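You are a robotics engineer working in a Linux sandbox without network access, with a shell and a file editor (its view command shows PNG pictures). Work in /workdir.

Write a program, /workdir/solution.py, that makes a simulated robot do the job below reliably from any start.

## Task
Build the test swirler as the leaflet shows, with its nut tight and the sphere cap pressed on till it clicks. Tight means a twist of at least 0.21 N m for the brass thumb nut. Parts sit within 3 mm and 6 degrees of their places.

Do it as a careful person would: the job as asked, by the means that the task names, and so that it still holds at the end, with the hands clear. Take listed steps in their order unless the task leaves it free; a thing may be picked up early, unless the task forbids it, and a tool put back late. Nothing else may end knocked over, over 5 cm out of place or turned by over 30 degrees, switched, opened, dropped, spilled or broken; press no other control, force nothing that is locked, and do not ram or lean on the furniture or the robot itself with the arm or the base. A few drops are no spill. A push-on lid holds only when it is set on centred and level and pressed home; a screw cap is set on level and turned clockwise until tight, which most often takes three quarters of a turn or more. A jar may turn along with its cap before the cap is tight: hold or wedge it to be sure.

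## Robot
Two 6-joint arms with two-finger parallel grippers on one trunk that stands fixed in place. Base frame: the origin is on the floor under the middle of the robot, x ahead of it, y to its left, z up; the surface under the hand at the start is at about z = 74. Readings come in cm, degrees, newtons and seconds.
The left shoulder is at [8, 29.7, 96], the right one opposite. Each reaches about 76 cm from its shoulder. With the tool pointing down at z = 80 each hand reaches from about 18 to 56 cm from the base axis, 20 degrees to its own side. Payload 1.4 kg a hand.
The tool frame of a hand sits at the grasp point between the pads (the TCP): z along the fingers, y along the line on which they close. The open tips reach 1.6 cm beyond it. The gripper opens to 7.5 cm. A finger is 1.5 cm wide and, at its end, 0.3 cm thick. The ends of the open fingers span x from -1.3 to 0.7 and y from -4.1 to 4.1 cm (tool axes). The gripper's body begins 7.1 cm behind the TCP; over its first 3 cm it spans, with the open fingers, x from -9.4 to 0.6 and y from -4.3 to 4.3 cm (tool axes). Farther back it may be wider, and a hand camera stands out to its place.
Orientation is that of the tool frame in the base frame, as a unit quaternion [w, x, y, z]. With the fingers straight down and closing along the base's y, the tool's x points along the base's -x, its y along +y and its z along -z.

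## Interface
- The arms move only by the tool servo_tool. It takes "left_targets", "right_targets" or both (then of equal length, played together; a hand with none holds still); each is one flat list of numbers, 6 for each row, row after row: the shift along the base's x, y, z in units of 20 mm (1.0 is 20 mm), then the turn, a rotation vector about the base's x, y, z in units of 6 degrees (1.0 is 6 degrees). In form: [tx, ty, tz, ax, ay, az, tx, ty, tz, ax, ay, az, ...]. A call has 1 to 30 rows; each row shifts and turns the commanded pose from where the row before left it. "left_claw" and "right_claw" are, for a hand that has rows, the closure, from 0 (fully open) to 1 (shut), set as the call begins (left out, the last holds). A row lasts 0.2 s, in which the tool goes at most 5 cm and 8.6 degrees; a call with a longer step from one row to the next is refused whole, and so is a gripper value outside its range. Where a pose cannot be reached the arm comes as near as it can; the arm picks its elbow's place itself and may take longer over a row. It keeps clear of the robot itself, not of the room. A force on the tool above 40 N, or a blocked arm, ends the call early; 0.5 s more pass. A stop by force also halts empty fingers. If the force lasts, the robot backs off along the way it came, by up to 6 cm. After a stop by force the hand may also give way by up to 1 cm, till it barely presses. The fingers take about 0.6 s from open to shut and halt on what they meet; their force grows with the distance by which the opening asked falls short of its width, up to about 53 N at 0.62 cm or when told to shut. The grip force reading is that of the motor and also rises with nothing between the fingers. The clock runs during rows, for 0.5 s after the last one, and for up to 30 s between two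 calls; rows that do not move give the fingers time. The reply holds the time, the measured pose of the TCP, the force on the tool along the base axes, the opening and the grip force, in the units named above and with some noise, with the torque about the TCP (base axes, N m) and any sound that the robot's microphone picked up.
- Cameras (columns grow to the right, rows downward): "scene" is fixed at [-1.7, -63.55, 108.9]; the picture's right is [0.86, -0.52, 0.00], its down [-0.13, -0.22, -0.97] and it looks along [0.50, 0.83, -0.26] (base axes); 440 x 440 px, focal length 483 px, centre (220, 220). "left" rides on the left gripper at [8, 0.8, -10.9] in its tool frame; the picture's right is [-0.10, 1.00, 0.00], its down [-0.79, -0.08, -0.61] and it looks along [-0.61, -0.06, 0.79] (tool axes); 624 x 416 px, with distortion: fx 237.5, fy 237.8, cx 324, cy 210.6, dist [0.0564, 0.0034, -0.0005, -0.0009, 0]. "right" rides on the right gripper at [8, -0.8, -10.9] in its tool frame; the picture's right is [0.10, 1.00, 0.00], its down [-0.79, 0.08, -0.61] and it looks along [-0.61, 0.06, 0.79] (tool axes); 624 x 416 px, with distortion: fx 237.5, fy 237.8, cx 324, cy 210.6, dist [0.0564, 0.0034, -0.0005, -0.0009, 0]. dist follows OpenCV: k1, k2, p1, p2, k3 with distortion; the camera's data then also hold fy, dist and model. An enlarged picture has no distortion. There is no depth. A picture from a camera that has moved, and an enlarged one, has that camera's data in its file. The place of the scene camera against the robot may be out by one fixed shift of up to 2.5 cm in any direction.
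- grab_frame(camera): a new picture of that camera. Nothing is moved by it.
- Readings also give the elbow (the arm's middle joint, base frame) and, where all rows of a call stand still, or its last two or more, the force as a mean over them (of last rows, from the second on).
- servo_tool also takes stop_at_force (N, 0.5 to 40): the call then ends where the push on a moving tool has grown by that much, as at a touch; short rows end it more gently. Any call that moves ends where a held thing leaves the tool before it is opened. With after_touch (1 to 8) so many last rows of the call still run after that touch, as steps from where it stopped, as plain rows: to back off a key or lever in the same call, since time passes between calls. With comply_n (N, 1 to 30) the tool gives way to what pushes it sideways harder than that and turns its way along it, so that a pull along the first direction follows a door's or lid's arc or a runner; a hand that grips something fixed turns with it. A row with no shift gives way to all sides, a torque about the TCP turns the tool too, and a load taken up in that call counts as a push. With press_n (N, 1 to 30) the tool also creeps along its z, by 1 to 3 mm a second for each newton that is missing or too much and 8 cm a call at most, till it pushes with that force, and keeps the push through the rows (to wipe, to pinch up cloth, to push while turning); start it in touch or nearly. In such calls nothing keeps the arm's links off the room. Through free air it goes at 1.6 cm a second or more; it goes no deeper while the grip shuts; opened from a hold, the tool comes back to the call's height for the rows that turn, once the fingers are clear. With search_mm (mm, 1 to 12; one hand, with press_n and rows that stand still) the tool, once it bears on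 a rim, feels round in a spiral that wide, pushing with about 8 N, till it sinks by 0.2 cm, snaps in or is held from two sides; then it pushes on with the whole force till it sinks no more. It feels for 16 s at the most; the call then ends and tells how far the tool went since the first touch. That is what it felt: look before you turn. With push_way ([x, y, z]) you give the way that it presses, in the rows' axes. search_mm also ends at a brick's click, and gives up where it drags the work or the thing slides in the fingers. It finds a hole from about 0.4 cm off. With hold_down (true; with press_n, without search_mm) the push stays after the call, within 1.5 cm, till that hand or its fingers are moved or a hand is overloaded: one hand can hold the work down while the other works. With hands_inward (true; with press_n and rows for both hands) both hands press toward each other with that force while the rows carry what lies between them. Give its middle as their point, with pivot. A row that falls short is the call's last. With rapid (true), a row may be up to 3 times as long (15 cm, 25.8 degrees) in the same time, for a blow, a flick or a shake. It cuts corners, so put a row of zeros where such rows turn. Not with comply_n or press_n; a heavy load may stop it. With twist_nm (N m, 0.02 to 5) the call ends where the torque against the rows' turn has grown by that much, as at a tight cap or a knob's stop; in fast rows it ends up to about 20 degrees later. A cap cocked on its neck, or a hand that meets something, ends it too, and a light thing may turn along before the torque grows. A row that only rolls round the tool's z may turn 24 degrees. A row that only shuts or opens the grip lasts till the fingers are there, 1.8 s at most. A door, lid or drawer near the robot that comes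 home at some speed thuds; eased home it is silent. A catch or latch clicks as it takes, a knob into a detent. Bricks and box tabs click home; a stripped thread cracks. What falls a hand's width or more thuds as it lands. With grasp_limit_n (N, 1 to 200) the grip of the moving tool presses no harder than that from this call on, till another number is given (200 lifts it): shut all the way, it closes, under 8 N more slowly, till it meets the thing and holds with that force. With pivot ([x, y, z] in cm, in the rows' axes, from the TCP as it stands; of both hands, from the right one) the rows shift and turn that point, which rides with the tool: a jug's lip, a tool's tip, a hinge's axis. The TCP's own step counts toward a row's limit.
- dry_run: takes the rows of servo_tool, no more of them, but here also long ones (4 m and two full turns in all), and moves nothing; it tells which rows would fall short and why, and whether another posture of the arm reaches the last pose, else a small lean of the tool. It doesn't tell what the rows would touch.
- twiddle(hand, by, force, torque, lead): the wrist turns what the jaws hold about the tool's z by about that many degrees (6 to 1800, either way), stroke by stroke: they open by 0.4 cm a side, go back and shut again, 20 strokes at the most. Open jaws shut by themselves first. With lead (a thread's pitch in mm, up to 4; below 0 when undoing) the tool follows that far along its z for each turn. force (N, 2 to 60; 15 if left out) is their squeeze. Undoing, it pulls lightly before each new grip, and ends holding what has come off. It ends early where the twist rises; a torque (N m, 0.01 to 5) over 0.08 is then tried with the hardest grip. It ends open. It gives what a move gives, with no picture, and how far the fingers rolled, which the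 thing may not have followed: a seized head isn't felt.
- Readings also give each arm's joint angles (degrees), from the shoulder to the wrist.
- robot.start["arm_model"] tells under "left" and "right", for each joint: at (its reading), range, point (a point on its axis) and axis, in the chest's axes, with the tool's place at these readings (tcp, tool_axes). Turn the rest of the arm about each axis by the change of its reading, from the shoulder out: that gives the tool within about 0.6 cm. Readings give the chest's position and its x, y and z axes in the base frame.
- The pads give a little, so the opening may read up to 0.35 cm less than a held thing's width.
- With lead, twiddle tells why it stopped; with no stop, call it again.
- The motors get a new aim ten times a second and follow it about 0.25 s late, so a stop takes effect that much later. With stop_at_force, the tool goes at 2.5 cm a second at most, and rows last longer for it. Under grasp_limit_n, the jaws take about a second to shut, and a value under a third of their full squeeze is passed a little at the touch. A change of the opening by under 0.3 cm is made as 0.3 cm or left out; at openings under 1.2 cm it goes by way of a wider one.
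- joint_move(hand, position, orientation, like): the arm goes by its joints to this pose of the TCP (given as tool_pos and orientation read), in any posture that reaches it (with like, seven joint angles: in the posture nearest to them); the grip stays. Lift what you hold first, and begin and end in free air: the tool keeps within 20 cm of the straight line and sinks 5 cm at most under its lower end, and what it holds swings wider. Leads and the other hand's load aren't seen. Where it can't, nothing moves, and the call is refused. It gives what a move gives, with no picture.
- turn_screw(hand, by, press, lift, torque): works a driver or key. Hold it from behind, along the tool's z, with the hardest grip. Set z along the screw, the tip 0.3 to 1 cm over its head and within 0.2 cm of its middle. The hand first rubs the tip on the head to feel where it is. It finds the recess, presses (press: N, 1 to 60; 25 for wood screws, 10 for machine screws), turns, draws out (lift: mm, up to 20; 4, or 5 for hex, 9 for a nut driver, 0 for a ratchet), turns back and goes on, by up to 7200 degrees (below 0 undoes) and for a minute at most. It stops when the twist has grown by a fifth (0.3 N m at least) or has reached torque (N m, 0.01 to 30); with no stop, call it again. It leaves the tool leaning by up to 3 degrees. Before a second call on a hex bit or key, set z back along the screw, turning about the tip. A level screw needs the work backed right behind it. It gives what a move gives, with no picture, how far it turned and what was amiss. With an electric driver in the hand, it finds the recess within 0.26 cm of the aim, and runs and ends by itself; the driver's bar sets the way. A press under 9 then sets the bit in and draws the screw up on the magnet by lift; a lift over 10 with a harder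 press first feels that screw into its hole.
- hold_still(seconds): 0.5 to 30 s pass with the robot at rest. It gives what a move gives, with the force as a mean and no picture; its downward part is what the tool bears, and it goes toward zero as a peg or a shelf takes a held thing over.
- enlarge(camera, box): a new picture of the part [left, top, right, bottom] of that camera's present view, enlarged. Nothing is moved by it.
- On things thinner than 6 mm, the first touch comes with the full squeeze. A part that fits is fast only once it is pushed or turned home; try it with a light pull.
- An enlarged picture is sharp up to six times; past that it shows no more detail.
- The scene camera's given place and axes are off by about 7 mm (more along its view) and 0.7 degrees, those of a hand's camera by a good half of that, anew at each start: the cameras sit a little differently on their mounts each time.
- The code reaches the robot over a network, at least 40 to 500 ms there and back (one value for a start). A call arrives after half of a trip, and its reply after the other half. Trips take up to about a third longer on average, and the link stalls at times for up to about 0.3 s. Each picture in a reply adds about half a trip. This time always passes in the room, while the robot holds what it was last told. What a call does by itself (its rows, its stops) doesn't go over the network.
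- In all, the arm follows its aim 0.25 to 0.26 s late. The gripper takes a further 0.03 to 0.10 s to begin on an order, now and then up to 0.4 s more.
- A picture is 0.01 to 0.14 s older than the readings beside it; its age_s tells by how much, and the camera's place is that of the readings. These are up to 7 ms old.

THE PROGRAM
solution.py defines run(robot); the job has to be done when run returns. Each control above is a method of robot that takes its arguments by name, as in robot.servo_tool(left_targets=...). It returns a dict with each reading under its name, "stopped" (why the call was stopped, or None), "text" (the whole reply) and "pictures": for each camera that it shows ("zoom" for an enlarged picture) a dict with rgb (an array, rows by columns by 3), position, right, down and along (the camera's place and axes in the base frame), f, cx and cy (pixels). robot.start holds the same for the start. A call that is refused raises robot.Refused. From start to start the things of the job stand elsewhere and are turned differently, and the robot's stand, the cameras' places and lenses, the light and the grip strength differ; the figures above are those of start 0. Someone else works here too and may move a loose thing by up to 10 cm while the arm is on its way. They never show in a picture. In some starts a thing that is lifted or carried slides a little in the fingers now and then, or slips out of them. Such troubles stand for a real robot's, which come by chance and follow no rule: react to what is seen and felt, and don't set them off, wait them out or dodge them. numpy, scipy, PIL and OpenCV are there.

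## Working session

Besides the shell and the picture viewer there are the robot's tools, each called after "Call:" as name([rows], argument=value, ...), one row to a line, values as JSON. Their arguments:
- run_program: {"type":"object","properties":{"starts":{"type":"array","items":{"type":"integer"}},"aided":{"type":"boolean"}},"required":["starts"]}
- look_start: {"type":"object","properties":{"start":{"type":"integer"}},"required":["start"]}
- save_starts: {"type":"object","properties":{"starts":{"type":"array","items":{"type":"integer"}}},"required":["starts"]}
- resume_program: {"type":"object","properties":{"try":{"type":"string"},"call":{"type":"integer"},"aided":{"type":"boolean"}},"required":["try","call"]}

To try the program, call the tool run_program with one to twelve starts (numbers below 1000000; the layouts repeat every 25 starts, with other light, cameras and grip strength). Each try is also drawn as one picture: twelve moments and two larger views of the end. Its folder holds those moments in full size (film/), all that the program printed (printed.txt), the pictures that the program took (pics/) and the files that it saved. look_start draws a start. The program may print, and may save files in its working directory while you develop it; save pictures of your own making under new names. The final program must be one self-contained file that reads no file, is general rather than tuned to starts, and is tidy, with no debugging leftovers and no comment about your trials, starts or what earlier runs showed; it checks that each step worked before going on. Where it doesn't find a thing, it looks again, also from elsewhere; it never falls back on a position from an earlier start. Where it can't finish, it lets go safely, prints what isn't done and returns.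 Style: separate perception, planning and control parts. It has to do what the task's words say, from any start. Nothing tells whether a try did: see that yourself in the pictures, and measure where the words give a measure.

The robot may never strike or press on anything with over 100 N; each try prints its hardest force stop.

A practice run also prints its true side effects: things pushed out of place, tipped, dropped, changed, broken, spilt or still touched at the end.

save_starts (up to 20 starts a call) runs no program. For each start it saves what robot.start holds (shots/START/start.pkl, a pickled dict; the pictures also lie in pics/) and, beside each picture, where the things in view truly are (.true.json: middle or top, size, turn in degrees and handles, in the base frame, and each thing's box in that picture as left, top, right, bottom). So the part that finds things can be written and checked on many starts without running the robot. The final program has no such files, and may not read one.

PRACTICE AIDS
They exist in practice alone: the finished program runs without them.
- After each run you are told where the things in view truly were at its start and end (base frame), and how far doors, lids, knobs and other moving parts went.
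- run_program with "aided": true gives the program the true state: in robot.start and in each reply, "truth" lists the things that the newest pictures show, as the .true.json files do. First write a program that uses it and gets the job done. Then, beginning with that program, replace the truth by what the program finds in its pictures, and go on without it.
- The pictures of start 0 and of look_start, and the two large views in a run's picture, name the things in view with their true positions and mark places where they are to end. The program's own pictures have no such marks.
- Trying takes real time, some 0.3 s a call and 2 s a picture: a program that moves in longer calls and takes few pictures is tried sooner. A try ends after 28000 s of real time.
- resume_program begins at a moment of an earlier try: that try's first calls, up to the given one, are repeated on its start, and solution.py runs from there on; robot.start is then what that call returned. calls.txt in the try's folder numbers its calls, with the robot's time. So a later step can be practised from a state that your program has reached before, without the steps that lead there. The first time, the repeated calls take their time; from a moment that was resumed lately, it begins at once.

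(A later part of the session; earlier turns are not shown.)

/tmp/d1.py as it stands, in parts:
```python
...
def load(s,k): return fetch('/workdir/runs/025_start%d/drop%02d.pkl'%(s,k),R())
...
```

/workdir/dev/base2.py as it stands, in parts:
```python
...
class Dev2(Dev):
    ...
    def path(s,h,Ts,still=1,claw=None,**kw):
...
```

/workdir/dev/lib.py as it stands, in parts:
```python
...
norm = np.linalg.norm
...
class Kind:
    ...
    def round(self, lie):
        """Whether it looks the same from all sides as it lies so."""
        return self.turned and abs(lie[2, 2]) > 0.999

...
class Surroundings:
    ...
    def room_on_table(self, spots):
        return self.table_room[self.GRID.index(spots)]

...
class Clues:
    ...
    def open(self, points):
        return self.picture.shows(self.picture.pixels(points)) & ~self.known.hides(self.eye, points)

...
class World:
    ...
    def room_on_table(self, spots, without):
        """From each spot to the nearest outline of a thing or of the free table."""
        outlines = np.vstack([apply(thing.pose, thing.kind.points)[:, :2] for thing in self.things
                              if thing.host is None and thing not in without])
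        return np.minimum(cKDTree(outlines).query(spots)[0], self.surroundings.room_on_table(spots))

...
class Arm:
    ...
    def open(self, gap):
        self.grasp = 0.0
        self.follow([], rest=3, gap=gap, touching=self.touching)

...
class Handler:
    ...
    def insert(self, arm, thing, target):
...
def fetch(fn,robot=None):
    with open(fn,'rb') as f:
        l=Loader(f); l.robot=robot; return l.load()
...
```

```bash
cd /workdir; grep -nE "==|lifted|STOP|TROUBLE|down|route|DROP" runs/034_start134/notes.txt | head -40 | cut -c1-250; echo; for d in runs/027_start* runs/033_start* runs/034_start*; do grep -A12 "== back plate" $d/notes.txt | grep -E "== back|lifted|down |route" | cut -c1-220 | sed "s|^|${d##*_start} |"; done | head -120
```

```text
2:0   route -0.80 21
7:6   route -0.60 6
12:12   route -0.80 10
13:14   route -0.80 9
14:16   route -0.60 10
15:18   route -0.50 8
16:20   route -0.60 14
17:21   route -0.80 15
18:23   route -0.80 8
19:25   route -0.80 9
20:27   route -0.50 8
21:29   route -0.80 11
22:30   route -0.80 21
24:32   route -0.80 9
27:34   route -0.80 15
30:37   route -0.80 15
33:40   route -0.15 9
36:43   route -0.80 9
39:46   route -0.15 4
42:49   route -0.05 30
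45:53   route -0.80 10
48:56   route -0.60 18
49:57   route -0.80 25
52:60   route -0.50 13
55:63   route -0.87 5
58:66   route -0.80 5
61:69   route -0.50 27
64:72   route -0.15 11
67:75   route -0.15 8
71:78   route -0.80 27
72:79   route -0.80 13
75:81   route -0.80 5
78:83   route -0.60 14
79:84   route -0.50 15
82:86   route -0.80 15
83:87   route -0.50 13
86:89   route -0.60 13
87:90   route -0.50 19
90:92   route -0.80 5
93:94   route -0.50 4

51 397 == back plate [49.58 23.08 80.78] left cost 1.16 w 0.80 lean 0.00 0.00 to [49.58 23.08 74.00 0.00 0.00 122.06]
51 398   route -0.11 24
51 407 lifted [0.10 -0.26 1.48 -0.83 0.26 0.26] [-0.9, 0.3, -18.8]
51 407   route -0.65 16
51 410 down [0.01 0.02 0.30 -0.01 -0.23 0.09] [2.1, -0.9, -15.6]
51 415   route -0.17 17
52 286 == back plate [45.10 12.95 80.78] left cost 0.97 w 0.80 lean 0.00 0.00 to [45.10 12.95 74.00 0.00 0.00 125.16]
52 287   route -0.15 25
52 295 lifted [0.09 -0.20 1.41 -0.49 -0.02 0.00] [-0.8, 1.1, -18.2]
52 295   route -0.65 19
52 298 down [0.07 0.04 0.37 -0.07 -0.63 0.25] [1.0, -0.8, -16.0]
52 303   route -0.07 23
53 145 == back plate [55.50 14.03 80.78] left cost 1.52 w 0.80 lean 25.00 25.00 to [45.00 17.00 74.00 0.00 0.00 0.00]
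53 145   route -0.80 19
53 147   route -0.07 25
53 155 lifted [-0.74 0.28 0.85 1.27 2.17 -0.09] [-0.6, 1.0, -15.3]
53 155   route -0.01 18
53 158 down [0.05 -0.19 0.69 -0.53 -0.42 0.38] [2.1, 0.0, -11.4]
53 163   route -0.05 16
54 97 == back plate [50.88 8.87 80.78] left cost 0.93 w 0.80 lean 15.00 15.00 to [44.00 13.00 74.00 0.00 0.00 0.00]
54 97   route -0.80 11
54 99   route -0.15 19
54 107 lifted [-0.53 0.29 1.39 0.86 1.79 0.04] [0.0, -0.4, -15.8]
54 107   route -0.69 5
54 110 down [-0.17 0.12 0.20 -0.18 -0.26 0.28] [-2.0, 1.2, -14.1]
54 115   route -0.15 19
54 298 == back plate [43.55 13.23 80.78] left cost 1.03 w 0.80 lean 0.00 0.00 to [43.55 13.23 74.00 0.00 0.00 155.08]
54 299   route -0.05 21
54 307 lifted [0.06 -0.16 1.29 -0.47 0.34 0.00] [0.2, 0.2, -17.2]
54 307   route -0.66 22
54 310 down [0.02 0.07 0.28 -0.30 -0.41 -0.12] [1.8, 0.0, -16.2]
54 315   route -0.15 12
55 113 == back plate [58.56 8.95 80.78] left cost 1.72 w 0.80 lean 35.00 35.00 to [44.00 13.00 74.00 0.00 0.00 0.00]
55 114   route -0.15 17
55 122 lifted [-1.42 0.61 0.59 1.53 3.72 -0.13] [-0.4, -0.4, -14.1]
55 122   route -0.24 13
55 126   route -0.80 6
55 130   route -0.80 11
55 150 == back plate [49.83 12.71 80.78] left cost 0.92 w 0.80 lean 15.00 15.00 to [44.00 13.00 74.00 0.00 0.00 0.00]
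55 151   route -0.15 13
55 159 lifted [-0.64 0.29 1.21 1.05 2.13 -0.19] [-0.7, 0.1, -16.2]
55 159   route -0.78 4
55 162 down [0.10 0.04 0.21 -0.10 -0.55 0.14] [1.7, 0.8, -10.6]
55 167   route -0.15 21
56 95 == back plate [53.87 12.63 80.78] left cost 1.32 w 0.80 lean 15.00 15.00 to [34.00 3.00 74.00 0.00 0.00 0.00]
56 95   route -0.80 16
56 97   route -0.15 18
56 105 lifted [-0.57 0.16 1.45 0.46 1.66 -0.26] [-1.4, 0.4, -15.9]
56 105   route -0.46 10
56 108 down [-0.09 0.11 0.35 -0.33 -0.17 0.06] [1.2, -0.3, -11.5]
56 113   route -0.52 24
56 285 == back plate [33.79 3.15 80.78] left cost 1.09 w 0.80 lean 0.00 0.00 to [33.79 3.15 74.00 0.00 0.00 129.25]
56 286   route -0.15 13
56 294 lifted [-0.16 -0.10 1.17 0.25 0.69 -0.01] [0.4, 0.5, -18.4]
56 294   route -0.72 24
56 297 down [0.01 0.07 0.43 -0.33 -0.24 0.20] [2.0, 0.4, -13.8]
56 302   route -0.15 26
57 95 == back plate [48.06 4.60 80.78] left cost 0.90 w 0.80 lean 15.00 15.00 to [41.00 7.00 74.00 0.00 0.00 0.00]
57 95   route -0.80 15
57 97   route -0.15 20
57 105 lifted [-0.45 0.30 1.53 1.10 1.37 0.09] [-0.5, 0.5, -16.8]
57 105   route -0.64 5
57 108 down [-0.10 -0.04 0.37 -0.23 -0.54 -0.14] [0.0, 0.8, -15.4]
57 113   route -0.11 25
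57 314 == back plate [40.38 6.99 80.78] left cost 0.97 w 0.80 lean 0.00 0.00 to [40.38 6.99 74.00 0.00 0.00 120.03]
57 315   route -0.10 25
57 323 lifted [0.27 -0.26 1.30 -0.24 -0.07 0.09] [-0.8, -0.1, -17.6]
57 323   route -0.78 19
57 326 down [-0.02 -0.03 0.22 -0.21 -0.32 -0.13] [-1.1, 1.0, -16.3]
57 331   route -0.17 16
58 97 == back plate [50.00 6.02 80.78] left cost 0.92 w 0.80 lean 15.00 15.00 to [43.00 10.00 74.00 0.00 0.00 0.00]
58 98   route -0.15 13
58 106 lifted [-0.49 0.27 1.17 0.99 1.65 -0.06] [-0.1, -0.2, -15.6]
58 106   route -0.79 5
58 109 down [-0.14 0.07 0.24 -0.10 -0.16 -0.01] [0.5, -1.7, -12.6]
58 114   route -0.15 20
58 305 == back plate [42.64 9.88 80.78] left cost 1.03 w 0.80 lean 0.00 0.00 to [42.64 9.88 74.00 -0.00 -0.00 -142.67]
58 306   route -0.06 36
58 315 lifted [0.17 0.19 1.53 0.66 -0.12 -0.10] [-0.1, 0.6, -18.3]
58 315   route -0.25 22
58 318 down [0.01 0.04 0.33 -0.48 -0.30 -0.13] [2.6, -1.9, -15.1]
58 323   route -0.15 33
59 98 == back plate [62.59 6.94 80.78] left cost 1.97 w 0.80 lean 48.00 48.00 to [38.00 28.00 74.00 0.00 0.00 0.00]
59 98   route -0.80 15
59 100   route -0.13 27
59 108 lifted [-1.00 0.50 0.51 0.97 2.84 0.05] [2.5, -0.6, -14.4]
59 108   route -0.15 32
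59 112 down [0.69 -0.01 0.37 -0.04 -1.25 0.05] [-0.8, -0.5, -11.6]
59 117   route -0.80 10
59 349 == back plate [37.83 27.68 80.78] left cost 0.96 w 0.80 lean 0.00 0.00 to [37.83 27.68 74.00 -0.00 -0.00 -107.70]
59 350   route -0.15 19
59 359 lifted [0.06 0.11 1.59 0.57 -0.09 -0.41] [-0.7, 0.2, -17.8]
59 359   route -0.15 20
59 362 down [-0.06 -0.03 0.17 -0.10 -0.24 -0.17] [-1.8, -0.4, -14.4]
59 367   route -0.16 26
60 110 == back plate [61.05 13.50 80.78] left cost 1.72 w 0.80 lean 35.00 35.00 to [46.00 16.00 74.00 0.00 0.00 0.00]
60 111   route -0.15 22
60 119 lifted [-1.44 0.52 0.35 1.11 3.93 0.00] [-3.6, 0.5, -16.7]
60 119   route -0.25 13
60 122 down [0.20 0.05 0.26 -0.13 -0.84 0.04] [1.1, 0.4, -13.7]
60 127   route -0.41 21
61 111 == back plate [52.81 13.95 80.78] left cost 0.94 w 0.80 lean 15.00 15.00 to [44.00 14.00 74.00 0.00 0.00 0.00]
61 112   route -0.14 23
61 120 lifted [-0.47 0.22 1.17 0.85 1.83 -0.02] [1.5, -0.9, -15.2]
61 120   route -0.78 5
61 123 down [-0.01 -0.06 0.34 -0.14 -0.64 0.14] [1.2, 0.2, -12.5]
61 128   route -0.15 25
101 411 == back plate [49.62 22.99 80.78] left cost 1.21 w 0.80 lean 0.00 0.00 to [49.62 22.99 74.00 0.00 0.00 121.63]
101 412   route -0.03 22
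101 420 lifted [0.08 -0.24 1.49 -0.50 0.12 -0.16] [-1.0, 0.0, -17.6]
101 420   route -0.66 16
101 423 down [0.06 0.06 0.34 0.02 -0.31 0.02] [2.9, 0.5, -16.4]
101 428   route -0.17 17
101 584 == back plate [49.98 23.13 80.78] left cost 0.88 w 0.80 lean 0.00 0.00 to [47.00 23.00 74.00 0.00 0.00 0.00]
101 585   route -0.15 25
101 593 lifted [0.01 0.13 1.19 0.61 0.51 -0.00] [-0.7, -0.2, -20.4]
101 593   route -0.80 15
101 596 down [0.16 -0.06 0.38 -0.22 -0.79 0.06] [5.7, -0.5, -17.1]
101 601   route -0.80 16
102 398 == back plate [45.19 12.80 80.78] left cost 0.97 w 0.80 lean 0.00 0.00 to [45.19 12.80 74.00 0.00 0.00 125.92]
```

```bash
cd /workdir; grep -nE "==|lifted|STOP|TROUBLE|down|DROP" runs/034_start134/notes.txt | head -14 | cut -c1-250; sed -n '/== back plate/,+16p' runs/034_start134/notes.txt | head -30 | cut -c1-200; python3 - <<'E'
import sys; sys.path.insert(0,'dev')
from lib import *
log=pickle.load(open('runs/034_start134/log.pkl','rb'))
for n,name,kw,r in log[100:116]:
    if name=='servo_tool':
        rows=np.reshape(kw['left_targets'],(-1,6))*[2,2,2,6,6,6] if 'left_targets' in kw else None
        print(n,len(rows) if rows is not None else 0,rows.sum(0) if rows is not None else '',r['left_tool_pos'],r['left_ft_force'],r['stopped'],r['left_finger_gap'],r['left_joint angles'])
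E
```

```text
96:96 == neck plug [37.86 7.70 75.15] left cost 0.02 w 2.20 lean 0.00 0.00 to [36.00 0.00 74.00 0.00 0.00 0.00]
101:106 lifted [-0.18 0.10 2.89 0.39 0.59 -0.01] [-0.4, 0.0, -0.9]
103:109 down [0.04 -0.01 0.02 -0.02 -0.10 0.10] [-0.7, 0.3, 1.6]
108:112 == back plate [62.66 7.11 80.78] left cost 1.98 w 0.80 lean 48.00 48.00 to [39.00 15.00 74.00 0.00 0.00 0.00]
112:121 STOP stopped in row 6 (left hand): the arm was blocked; the comma
113:121 lifted [-1.61 0.67 0.12 1.82 4.78 -0.02] [-0.2, 0.0, 0.5]
116:125 down [0.50 -0.23 0.09 -0.62 -0.69 -0.16] [-3.4, 0.8, -0.7]
121:128 == hub [50.17 10.88 76.70] left cost 1.54 w 2.00 lean 25.00 25.00 to back plate
124:131 !! TROUBLE the hub is not where it was
198:273 !! TROUBLE the hub is not to be found
273:414 !! TROUBLE the hub is not to be found
348:555 !! TROUBLE the hub is not to be found
423:696 !! TROUBLE the hub is not to be found
498:836 !! TROUBLE the hub is not to be found
112 == back plate [62.66 7.11 80.78] left cost 1.98 w 0.80 lean 48.00 48.00 to [39.00 15.00 74.00 0.00 0.00 0.00]
113   route -0.03 19
115   fit back plate 0.82 684 [-0.12 -0.16 -0.19 0.00 -0.09 0.13]
119 shut back plate 0.74 0.80 [0.05 -0.08 0.05] [0.11 -0.02 0.07 0.19 -0.10 0.19]
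121 STOP stopped in row 6 (left hand): the arm was blocked; the comma
121 lifted [-1.61 0.67 0.12 1.82 4.78 -0.02] [-0.2, 0.0, 0.5]
121   route -0.12 30
122 HEARD thud, thud
125 down [0.50 -0.23 0.09 -0.62 -0.69 -0.16] [-3.4, 0.8, -0.7]
125 letting go [0.61 -0.33 0.10 -0.62 -0.69 -0.16]
127 ## clock 298.30 cpu 71.12 hub put on
128   fit back plate 0.66 63 [0.42 -0.18 -0.04 -0.05 -0.02 0.00]
128 ## clock 298.30 cpu 71.64 hub put on
128 == hub [50.17 10.88 76.70] left cost 1.54 w 2.00 lean 25.00 25.00 to back plate
129   route -0.65 25
131   fit hub 0.05 788 [0.58 -1.68 0.05 -0.17 -0.28 -0.00]
131 !! TROUBLE the hub is not where it was
101 3 [ 0.   -0.39 -0.78 -0.53  0.28  0.01] [37.82, 8.63, 79.88] [-0.3, 0.0, 0.2] None 3.59 [33.0, 44.5, 0.0, 85.3, 51.4, 89.2, 5.2]
102 7 [ 0.   -0.07 -2.25 -0.16 -0.03  0.07] [38.0, 8.35, 77.72] [-0.1, 0.0, 1.1] None 3.59 [33.1, 47.0, 0.0, 86.0, 47.7, 89.2, 5.4]
103 4 [-0.11  0.1  -0.57 -0.03  0.22  0.  ] [37.81, 8.4, 77.16] [1.4, 0.2, 0.6] None 3.59 [33.0, 47.4, 0.0, 86.8, 46.6, 88.8, 5.6]
104 3 [ 0.01  0.07  0.03  0.12 -0.02 -0.13] [37.78, 8.49, 77.01] [0.7, 0.0, -0.1] None 3.59 [33.0, 47.4, 0.0, 87.1, 46.3, 88.8, 5.3]
105 6 [0. 0. 0. 0. 0. 0.] [37.78, 8.48, 77.02] [-1.2, 0.6, 1.2] None 2.07 [33.0, 47.4, 0.0, 87.1, 46.4, 88.9, 5.3]
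106 7 [-0.03  0.02  3.46 -0.02  0.02 -0.  ] [37.58, 8.6, 79.9] [-0.4, 0.0, -0.9] None 2.07 [33.0, 44.5, 0.0, 85.2, 51.8, 88.9, 5.3]
107 7 [ -1.27  -7.59  -0.25  -0.36  -0.81 -14.99] [36.52, 0.88, 80.14] [-0.9, 0.8, 0.3] None 2.07 [43.2, 51.8, 0.0, 70.8, 57.5, 89.0, 0.7]
108 6 [-0.2   0.13 -1.79  0.65  0.47 -0.21] [36.23, 1.11, 78.48] [-1.1, 0.8, -0.6] None 2.07 [43.3, 53.4, 0.0, 72.0, 55.6, 89.2, 0.7]
109 8 [ 0.06 -0.07 -1.57 -0.11 -0.05 -0.06] [36.36, 0.99, 77.17] [-0.7, 0.3, 1.6] None 2.07 [43.3, 54.9, 0.0, 72.3, 53.6, 89.2, 0.7]
110 3 [0. 0. 0. 0. 0. 0.] [36.33, 0.95, 77.04] [-0.3, 1.0, 0.8] None 3.04 [43.4, 54.9, 0.0, 72.6, 53.1, 89.2, 0.4]
111 6 [-0.01 -0.03  3.68 -0.2  -0.26 -0.27] [36.3, 1.06, 80.05] [0.4, -0.2, -1.6] None 3.04 [43.3, 52.6, 0.0, 69.8, 59.0, 89.2, 0.3]
113 3 [0. 0. 0. 0. 0. 0.] [36.33, 0.99, 80.14] [0.7, -0.2, -1.3] None 2.15 [43.4, 52.6, 0.0, 69.6, 59.1, 89.2, 0.3]
114 21 [ 25.8    7.81   6.87 -25.04 -40.83  27.58] [62.18, 8.84, 87.57] [-1.2, 0.2, 0.0] None 2.15 [21.1, 46.1, 0.0, 74.5, 11.5, 92.5, 3.6]
116 4 [-0.18 -0.18 -1.58  0.29  0.71  0.36] [62.0, 8.59, 86.08] [-0.5, 0.5, 0.0] None 2.15 [21.5, 47.5, 0.0, 75.1, 10.3, 93.3, 4.2]
```

```bash
cd /workdir; python3 - <<'E'
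import sys; sys.path.insert(0,'dev')
from lib import *
for folder,a,b in (('runs/034_start134',119,126),('runs/027_start59',106,113),('runs/027_start60',117,123)):
  log=pickle.load(open(folder+'/log.pkl','rb')); print(folder)
  for n,name,kw,r in log[a-1:b]:
    if name=='servo_tool':
        rows=np.reshape(kw['left_targets'],(-1,6))*[2,2,2,6,6,6] if 'left_targets' in kw else None
        print(n,len(rows) if rows is not None else 0,rows.sum(0) if rows is not None else '',r['left_tool_pos'],r['left_ft_force'],r['stopped'],r['left_finger_gap'],r['left_joint angles'])
E
```

```text
runs/034_start134
119 6 [0. 0. 0. 0. 0. 0.] [62.12, 8.64, 83.36] [-1.1, 0.7, 1.5] None 0.74 [21.5, 50.1, 0.0, 77.1, 5.6, 93.3, 4.1]
120 8 [  3.08  -1.1    8.93  -4.08 -11.     0.35] [61.84, 8.72, 83.74] [1.5, 0.3, -11.7] None 0.74 [21.5, 49.6, 0.0, 76.5, 7.7, 93.4, 4.2]
121 6 [-0.04 -0.05  2.25 -0.42 -0.82 -0.43] [60.4, 9.22, 83.48] [-0.2, 0.0, 0.5] stopped in row 6 (left hand): the arm was blocked; the commanded pose is now the measured one 0.74 [21.4, 48.9, 0.0, 75.9, 13.2, 93.0, 4.2]
122 30 [-22.08   6.94   2.27  -2.12  -4.87 -11.49] [35.48, 17.53, 83.47] [-3.9, 1.6, 1.2] None 0.74 [20.9, 0.4, 0.0, 147.3, -6.5, 84.9, -4.5]
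123 2 [0. 0. 0. 0. 0. 0.] [35.47, 17.52, 83.48] [-4.0, 0.4, 0.4] None 0.74 [20.9, 0.4, 0.0, 147.2, -6.5, 84.9, -4.5]
124 9 [ 2.86 -1.36  0.98 -3.46 -7.1  -0.49] [37.96, 16.31, 83.41] [-3.6, 1.6, -1.6] None 0.74 [21.0, 4.6, 0.0, 147.5, -17.1, 84.4, -4.1]
125 4 [ 0.38 -0.15 -0.43 -0.68 -1.57 -0.24] [38.85, 15.94, 83.36] [-3.4, 0.8, -0.7] None 0.74 [20.8, 6.4, 0.0, 148.0, -22.0, 83.7, -4.2]
126 3 [0. 0. 0. 0. 0. 0.] [41.82, 14.62, 86.35] [2.3, 0.0, -0.6] None 1.76 [20.8, 6.2, 0.0, 146.5, -29.2, 83.1, -4.2]
runs/027_start59
106 6 [0. 0. 0. 0. 0. 0.] [62.12, 8.71, 83.39] [1.3, 0.1, 0.3] None 0.75 [21.3, 50.0, 0.0, 77.3, 5.4, 92.9, 3.7]
107 8 [  3.07  -1.14   8.94  -4.22 -11.04   0.19] [61.91, 8.81, 83.79] [1.9, -0.6, -10.9] None 0.75 [21.3, 49.7, 0.0, 76.0, 8.2, 93.0, 3.8]
108 5 [-0.09  0.01  2.22 -0.41 -1.12 -0.1 ] [61.05, 9.21, 83.88] [2.5, -0.6, -14.4] None 0.75 [21.2, 48.6, 0.0, 76.7, 10.6, 92.7, 3.8]
109 30 [-25.83  20.57  -2.69  -1.03   1.6   23.8 ] [33.16, 28.25, 84.91] [-2.7, 0.5, -14.4] None 0.75 [7.7, -15.8, 0.0, 157.9, -3.4, 99.2, 10.4]
110 4 [ 1.87 -0.06  0.09  1.54 -0.84 -5.5 ] [34.48, 28.41, 84.48] [-2.2, 0.1, -15.8] None 0.75 [5.0, -11.4, 0.0, 156.1, -6.4, 94.3, 4.7]
111 7 [ 2.56  0.37  0.3  -0.66 -5.8   0.16] [36.89, 28.68, 83.82] [-1.1, -0.4, -14.2] None 0.75 [3.5, -4.9, 0.0, 155.8, -16.3, 93.0, 4.2]
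112 6 [ 0.09  0.08 -1.01  0.19 -1.51  0.23] [37.63, 28.76, 83.53] [-0.8, -0.5, -11.6] None 0.75 [3.4, -2.8, 0.0, 157.3, -22.7, 93.3, 3.9]
113 8 [-3.26  0.12 -3.79  0.36  8.26 -0.24] [37.0, 28.72, 83.3] [1.9, -0.8, -8.9] None 0.78 [3.7, -3.5, 0.0, 159.5, -24.7, 93.5, 3.5]
runs/027_start60
117 6 [0. 0. 0. 0. 0. 0.] [60.11, 12.85, 85.31] [-1.0, 0.2, 0.3] None 0.77 [16.3, 49.6, 0.0, 67.1, 28.6, 85.4, -1.0]
118 8 [ 2.55 -0.93  7.44 -3.4  -9.6  -0.22] [59.55, 12.94, 85.63] [-0.2, -0.3, -10.8] None 0.77 [16.3, 49.4, 0.0, 65.9, 31.5, 85.0, -1.0]
119 6 [ 0.29 -0.08  2.54 -0.32 -1.78  0.1 ] [58.65, 13.31, 85.78] [-3.6, 0.5, -16.7] None 0.77 [16.2, 49.2, 0.0, 65.0, 35.1, 85.1, -1.2]
120 15 [-13.51   2.15  -0.15  -0.4   -2.86  -6.64] [44.12, 15.82, 87.2] [0.9, 0.3, -16.1] None 0.75 [17.6, 16.3, 0.0, 114.4, 17.9, 81.8, -4.9]
121 5 [ 1.08 -0.2  -0.53 -0.2  -3.38  0.05] [45.19, 15.68, 86.95] [-1.3, 0.5, -14.5] None 0.75 [17.6, 16.6, 0.0, 116.0, 12.6, 82.6, -5.4]
122 9 [-0.03 -0.1  -2.18  0.1   0.8  -0.05] [45.23, 15.68, 85.47] [1.1, 0.4, -13.7] None 0.77 [17.7, 18.2, 0.0, 117.8, 8.9, 82.5, -5.4]
123 8 [-2.72  1.17 -4.7   3.36  7.75  0.46] [45.13, 15.72, 85.25] [-2.0, 1.1, 0.0] None 0.77 [17.6, 18.2, 0.0, 118.7, 7.9, 82.4, -5.5]
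```

```bash
cd /workdir; grep -h "pressed" runs/02[47]_*/notes.txt runs/03[134]_*/notes.txt | awk '{print $3}' | sort -n | uniq -c; python3 - <<'E'
import sys,glob,re; sys.path.insert(0,'dev')
from lib import *
for folder in sorted(glob.glob('runs/033_*')):
  log=pickle.load(open(folder+'/log.pkl','rb'))
  for line in open(folder+'/notes.txt'):
    if 'pressed' in line:
        n=int(line.split()[0]); _,name,kw,r=log[n]
        key=[k for k in kw if k.endswith('targets')][0]
        rows=np.reshape(kw[key],(-1,6))*[2,2,2,6,6,6]
        print(folder[-3:],line.strip()[:70],rows.sum(0)[:3],norm(rows.sum(0)[:3]).round(1))
E
sed -n '/== neck plug/,$p' runs/034_start132/notes.txt | grep -nE "==|lifted|STOP|TROUBLE|DROP|HEARD|inspected" | head -24 | cut -c1-220
```

```text
     29 9
      7 12
      3 24
100 817 pressed 9 snap [0.5, -0.3, 8.7] [ 0.89 -0.86  2.48] 2.8
101 970 pressed 9 snap [0.7, -1.5, 8.2] [1.21 0.23 2.52] 2.8
102 824 pressed 9 snap [-1.5, -0.3, 8.1] [ 1.28 -0.13  2.57] 2.9
103 892 pressed 12 snap [1.0, -1.2, 11.3] [ 1.17 -0.98  3.21] 3.6
104 810 pressed 9 snap [1.2, -1.7, 9.9] [ 1.2  -0.13  2.44] 2.7
105 803 pressed 9 snap [0.3, -0.2, 10.6] [ 0.74 -0.85  2.39] 2.6
106 787 pressed 9 snap [-0.2, -0.7, 9.3] [ 0.67 -0.39  2.03] 2.2
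107 985 pressed 9 snap [2.6, -1.3, 10.5] [ 0.68 -0.97  2.44] 2.7
110 863 pressed 9 snap [0.3, 0.7, 8.9] [1.18 0.03 2.43] 2.7
111 777 pressed 9 snap [0.7, 0.2, 9.0] [ 0.81 -0.68  2.37] 2.6
1:458 == neck plug [70.05 23.53 75.15] left cost 2.06 w 2.20 lean 42.00 42.00 to back plate
5:466 lifted [-0.53 0.13 2.16 0.08 1.75 -0.06] [-0.5, 0.8, -1.2]
8:467 * DROP at [51.84 6.42 92.93]
9:470 !! TROUBLE a part has slipped out of the left hand
16:485 * inspected neck plug [52.46 6.19 75.50] 10 -> 0.66 [50.06 9.04 75.36] 10.59
22:497 * inspected neck plug [50.06 9.04 75.50] 3 -> 0.69 [50.03 8.95 75.36] 10.62
24:497 == neck plug [50.03 8.95 75.36] left cost 1.21 w 2.20 lean 8.23 15.00 to back plate
28:505 lifted [-0.27 0.21 2.48 0.17 0.91 0.08] [-1.3, 0.2, -1.3]
38:511 !! TROUBLE the back plate is not where it was
60:539 !! TROUBLE the back plate is not to be found
81:566 !! TROUBLE the back plate is not to be found
102:592 !! TROUBLE the back plate is not to be found
123:619 !! TROUBLE the back plate is not to be found
144:645 !! TROUBLE the back plate is not to be found
165:671 !! TROUBLE the back plate is not to be found
186:697 !! TROUBLE the back plate is not to be found
207:724 !! TROUBLE the back plate is not to be found
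228:751 !! TROUBLE the back plate is not to be found
249:777 !! TROUBLE the back plate is not to be found
270:804 !! TROUBLE the back plate is not to be found
291:830 !! TROUBLE the back plate is not to be found
312:856 !! TROUBLE the back plate is not to be found
333:882 !! TROUBLE the back plate is not to be found
354:908 !! TROUBLE the back plate is not to be found
```

```bash
cd /workdir; sed -n '/slipped/,$p' runs/034_start129/notes.txt | grep -E "==|STOP|TROUBLE|DROP|HEARD|inspected" | head -50 | cut -c1-200; ls runs/034_start129/search*.pkl | wc -l; ls dev; ls runs/0*/search*.pkl | wc -l
```

```text
391 !! TROUBLE a part has slipped out of the left hand
407 * inspected vane [52.36 30.11 75.50] 10 -> 0.56 [66.51 25.83 75.92] 59.74
420 * inspected vane [66.51 25.83 75.92] 3 -> 0.56 [67.21 27.97 78.36] 52.44
420 !! TROUBLE no grip takes the vane to its place
420 == vane [67.21 27.97 78.36] left cost 4.13 w 0.50 lean 40.68 15.00 to rack
424 !! TROUBLE the vane is not where it was
438 * inspected vane [67.21 27.97 75.50] 10 -> 0.30 [67.58 30.70 77.26] 135.49
450 * inspected vane [67.58 30.70 77.26] 3 -> 0.30 [67.48 29.25 75.97] 133.73
462 * inspected vane [67.21 27.97 78.36] 3 -> 0.54 [67.20 30.19 78.01] 136.57
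474 * inspected vane [52.36 30.11 75.50] 10 -> 0.43 [52.40 30.34 76.36] 11.68
486 * inspected vane [52.40 30.34 76.36] 3 -> 0.46 [52.23 30.30 76.58] 11.48
516 * inspected vane [53.69 33.31 75.50] 10 -> 0.36 [67.48 31.51 75.77] 63.94
528 * inspected vane [67.48 31.51 75.77] 3 -> 0.25 [67.26 28.43 77.93] 45.28
540 * inspected vane [44.06 12.17 75.50] 10 -> 0.33 [33.76 4.36 74.41] 86.01
552 * inspected vane [33.76 4.36 75.50] 3 -> 0.22 [35.32 4.76 76.43] 146.41
564 * inspected vane [58.71 42.69 75.50] 10 -> 0.53 [67.25 36.36 75.29] 121.18
576 * inspected vane [67.25 36.36 75.50] 3 -> 0.49 [66.76 31.44 77.56] 141.16
588 * inspected vane [50.21 27.97 75.50] 10 -> 0.23 [45.91 19.11 76.18] 128.80
600 * inspected vane [58.71 13.24 75.50] 10 -> 0.67 [66.24 15.97 75.63] 113.02
612 * inspected vane [66.24 15.97 75.63] 3 -> 0.49 [66.21 19.96 75.36] 103.27
612 == vane [67.20 30.19 78.01] left cost 3.43 w 0.50 lean 43.43 0.00 to rack
615 !! TROUBLE the vane is not where it was
631 * inspected vane [67.20 30.19 75.50] 10 -> 0.36 [66.80 33.10 76.49] 131.17
643 * inspected vane [66.80 33.10 76.49] 3 -> 0.25 [67.85 29.85 74.97] 68.97
655 * inspected vane [67.20 30.19 78.01] 3 -> 0.58 [67.19 32.57 77.33] 142.95
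667 * inspected vane [52.36 30.11 75.50] 10 -> 0.59 [67.08 30.74 75.68] 121.83
680 * inspected vane [67.08 30.74 75.68] 3 -> 0.46 [67.24 32.70 78.85] 131.44
710 * inspected vane [53.69 33.31 75.50] 10 -> 0.51 [67.12 34.39 76.61] 111.99
722 * inspected vane [67.12 34.39 76.61] 3 -> 0.47 [66.95 30.11 78.26] 46.24
734 * inspected vane [44.06 12.17 75.50] 10 -> 0.30 [46.77 14.52 76.64] 85.09
746 * inspected vane [46.77 14.52 76.64] 3 -> 0.29 [43.51 7.50 76.17] 94.50
758 * inspected vane [58.70 44.91 75.50] 10 -> 0.25 [67.78 38.57 74.74] 62.89
770 * inspected vane [50.20 30.19 75.50] 10 -> 0.37 [52.86 30.55 76.47] 26.03
782 * inspected vane [52.86 30.55 76.47] 3 -> 0.45 [52.23 30.30 76.55] 11.61
794 * inspected vane [58.70 15.47 75.50] 10 -> 0.33 [66.49 13.22 75.96] 114.15
806 * inspected vane [66.49 13.22 75.96] 3 -> 0.21 [67.15 13.64 74.79] 124.81
806 == vane [67.19 32.57 77.33] left cost 3.48 w 0.50 lean 36.87 25.00 to rack
810 !! TROUBLE the vane is not where it was
824 * inspected vane [67.19 32.57 75.50] 10 -> 0.50 [67.02 29.06 77.08] 78.97
836 * inspected vane [67.02 29.06 77.08] 3 -> 0.27 [67.48 29.43 77.33] 124.40
848 * inspected vane [67.19 32.57 77.33] 3 -> 0.32 [67.42 31.17 76.17] 60.44
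860 * inspected vane [52.36 30.11 75.50] 10 -> 0.46 [66.67 31.43 76.03] 125.44
872 * inspected vane [66.67 31.43 76.03] 3 -> 0.33 [67.52 30.27 77.23] 140.82
902 * inspected vane [53.69 33.31 75.50] 10 -> 0.55 [67.20 32.49 76.01] 114.15
914 * inspected vane [67.20 32.49 76.01] 3 -> 0.51 [66.73 30.79 77.41] 74.32
926 * inspected vane [44.06 12.17 75.50] 10 -> 0.25 [44.06 8.38 75.52] 88.71
938 * inspected vane [44.06 8.38 75.52] 3 -> 0.37 [40.71 9.30 75.94] 5.58
950 * inspected vane [50.19 32.57 75.50] 10 -> 0.34 [52.24 30.31 76.50] 11.54
962 * inspected vane [52.24 30.31 76.50] 3 -> 0.45 [52.24 30.37 76.54] 11.73
974 * inspected vane [58.69 17.85 75.50] 10 -> 0.70 [66.48 19.04 75.72] 110.05
115
__pycache__
base.py
base2.py
brief.sh
build.sh
calib.pkl
drops.py
e1.py
exp.py
exp2.py
lib.py
mont.py
peek.py
plan.py
stray.py
tail.py
vis.py
vis0.py
533
```

```bash
cd /workdir; head -30 dev/search*.py 2>/dev/null
```

```text
(no output)
```

```bash
cd /workdir; python3 - <<'E'
import sys; sys.path.insert(0,'dev')
from lib import *
kind,pics,world,a=fetch('runs/034_start129/search407.pkl')
S=world.surroundings
im=np.dstack([S.table*200,S.heights*7,(S.table_room>1.4)*200]).astype(np.uint8)
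im=cv2.resize(im[::-1,::-1],None,fx=2.4375,fy=2.6,interpolation=cv2.INTER_NEAREST)
im=cv2.resize(im,(624,416))
print([ (x,float(S.room_on_table(np.array([x,26.])))) for x in range(62,74)])
cv2.imwrite('/tmp/a.png',np.vstack([np.hstack([pics[0][0].rgb,pics[1][0].rgb]),np.hstack([pics[2][0].rgb,im])])[...,::-1])
E
```

```text
[(62, 6.0), (63, 5.0), (64, 4.0), (65, 3.0), (66, 2.0), (67, 1.0), (68, 0.0), (69, 0.0), (70, 0.0), (71, 0.0), (72, 0.0), (73, 0.0)]Traceback (most recent call last):
  File "<stdin>", line 9, in <module>
    return _nx.concatenate(arrs, 1, dtype=dtype, casting=casting)
           ~~~~~~~~~~~~~~~^^^^^^^^^^^^^^^^^^^^^^^^^^^^^^^^^^^^^^^
ValueError: all the input array dimensions except for the concatenation axis must match exactly, but along dimension 0, the array at index 0 has size 414 and the array at index 1 has size 416
```

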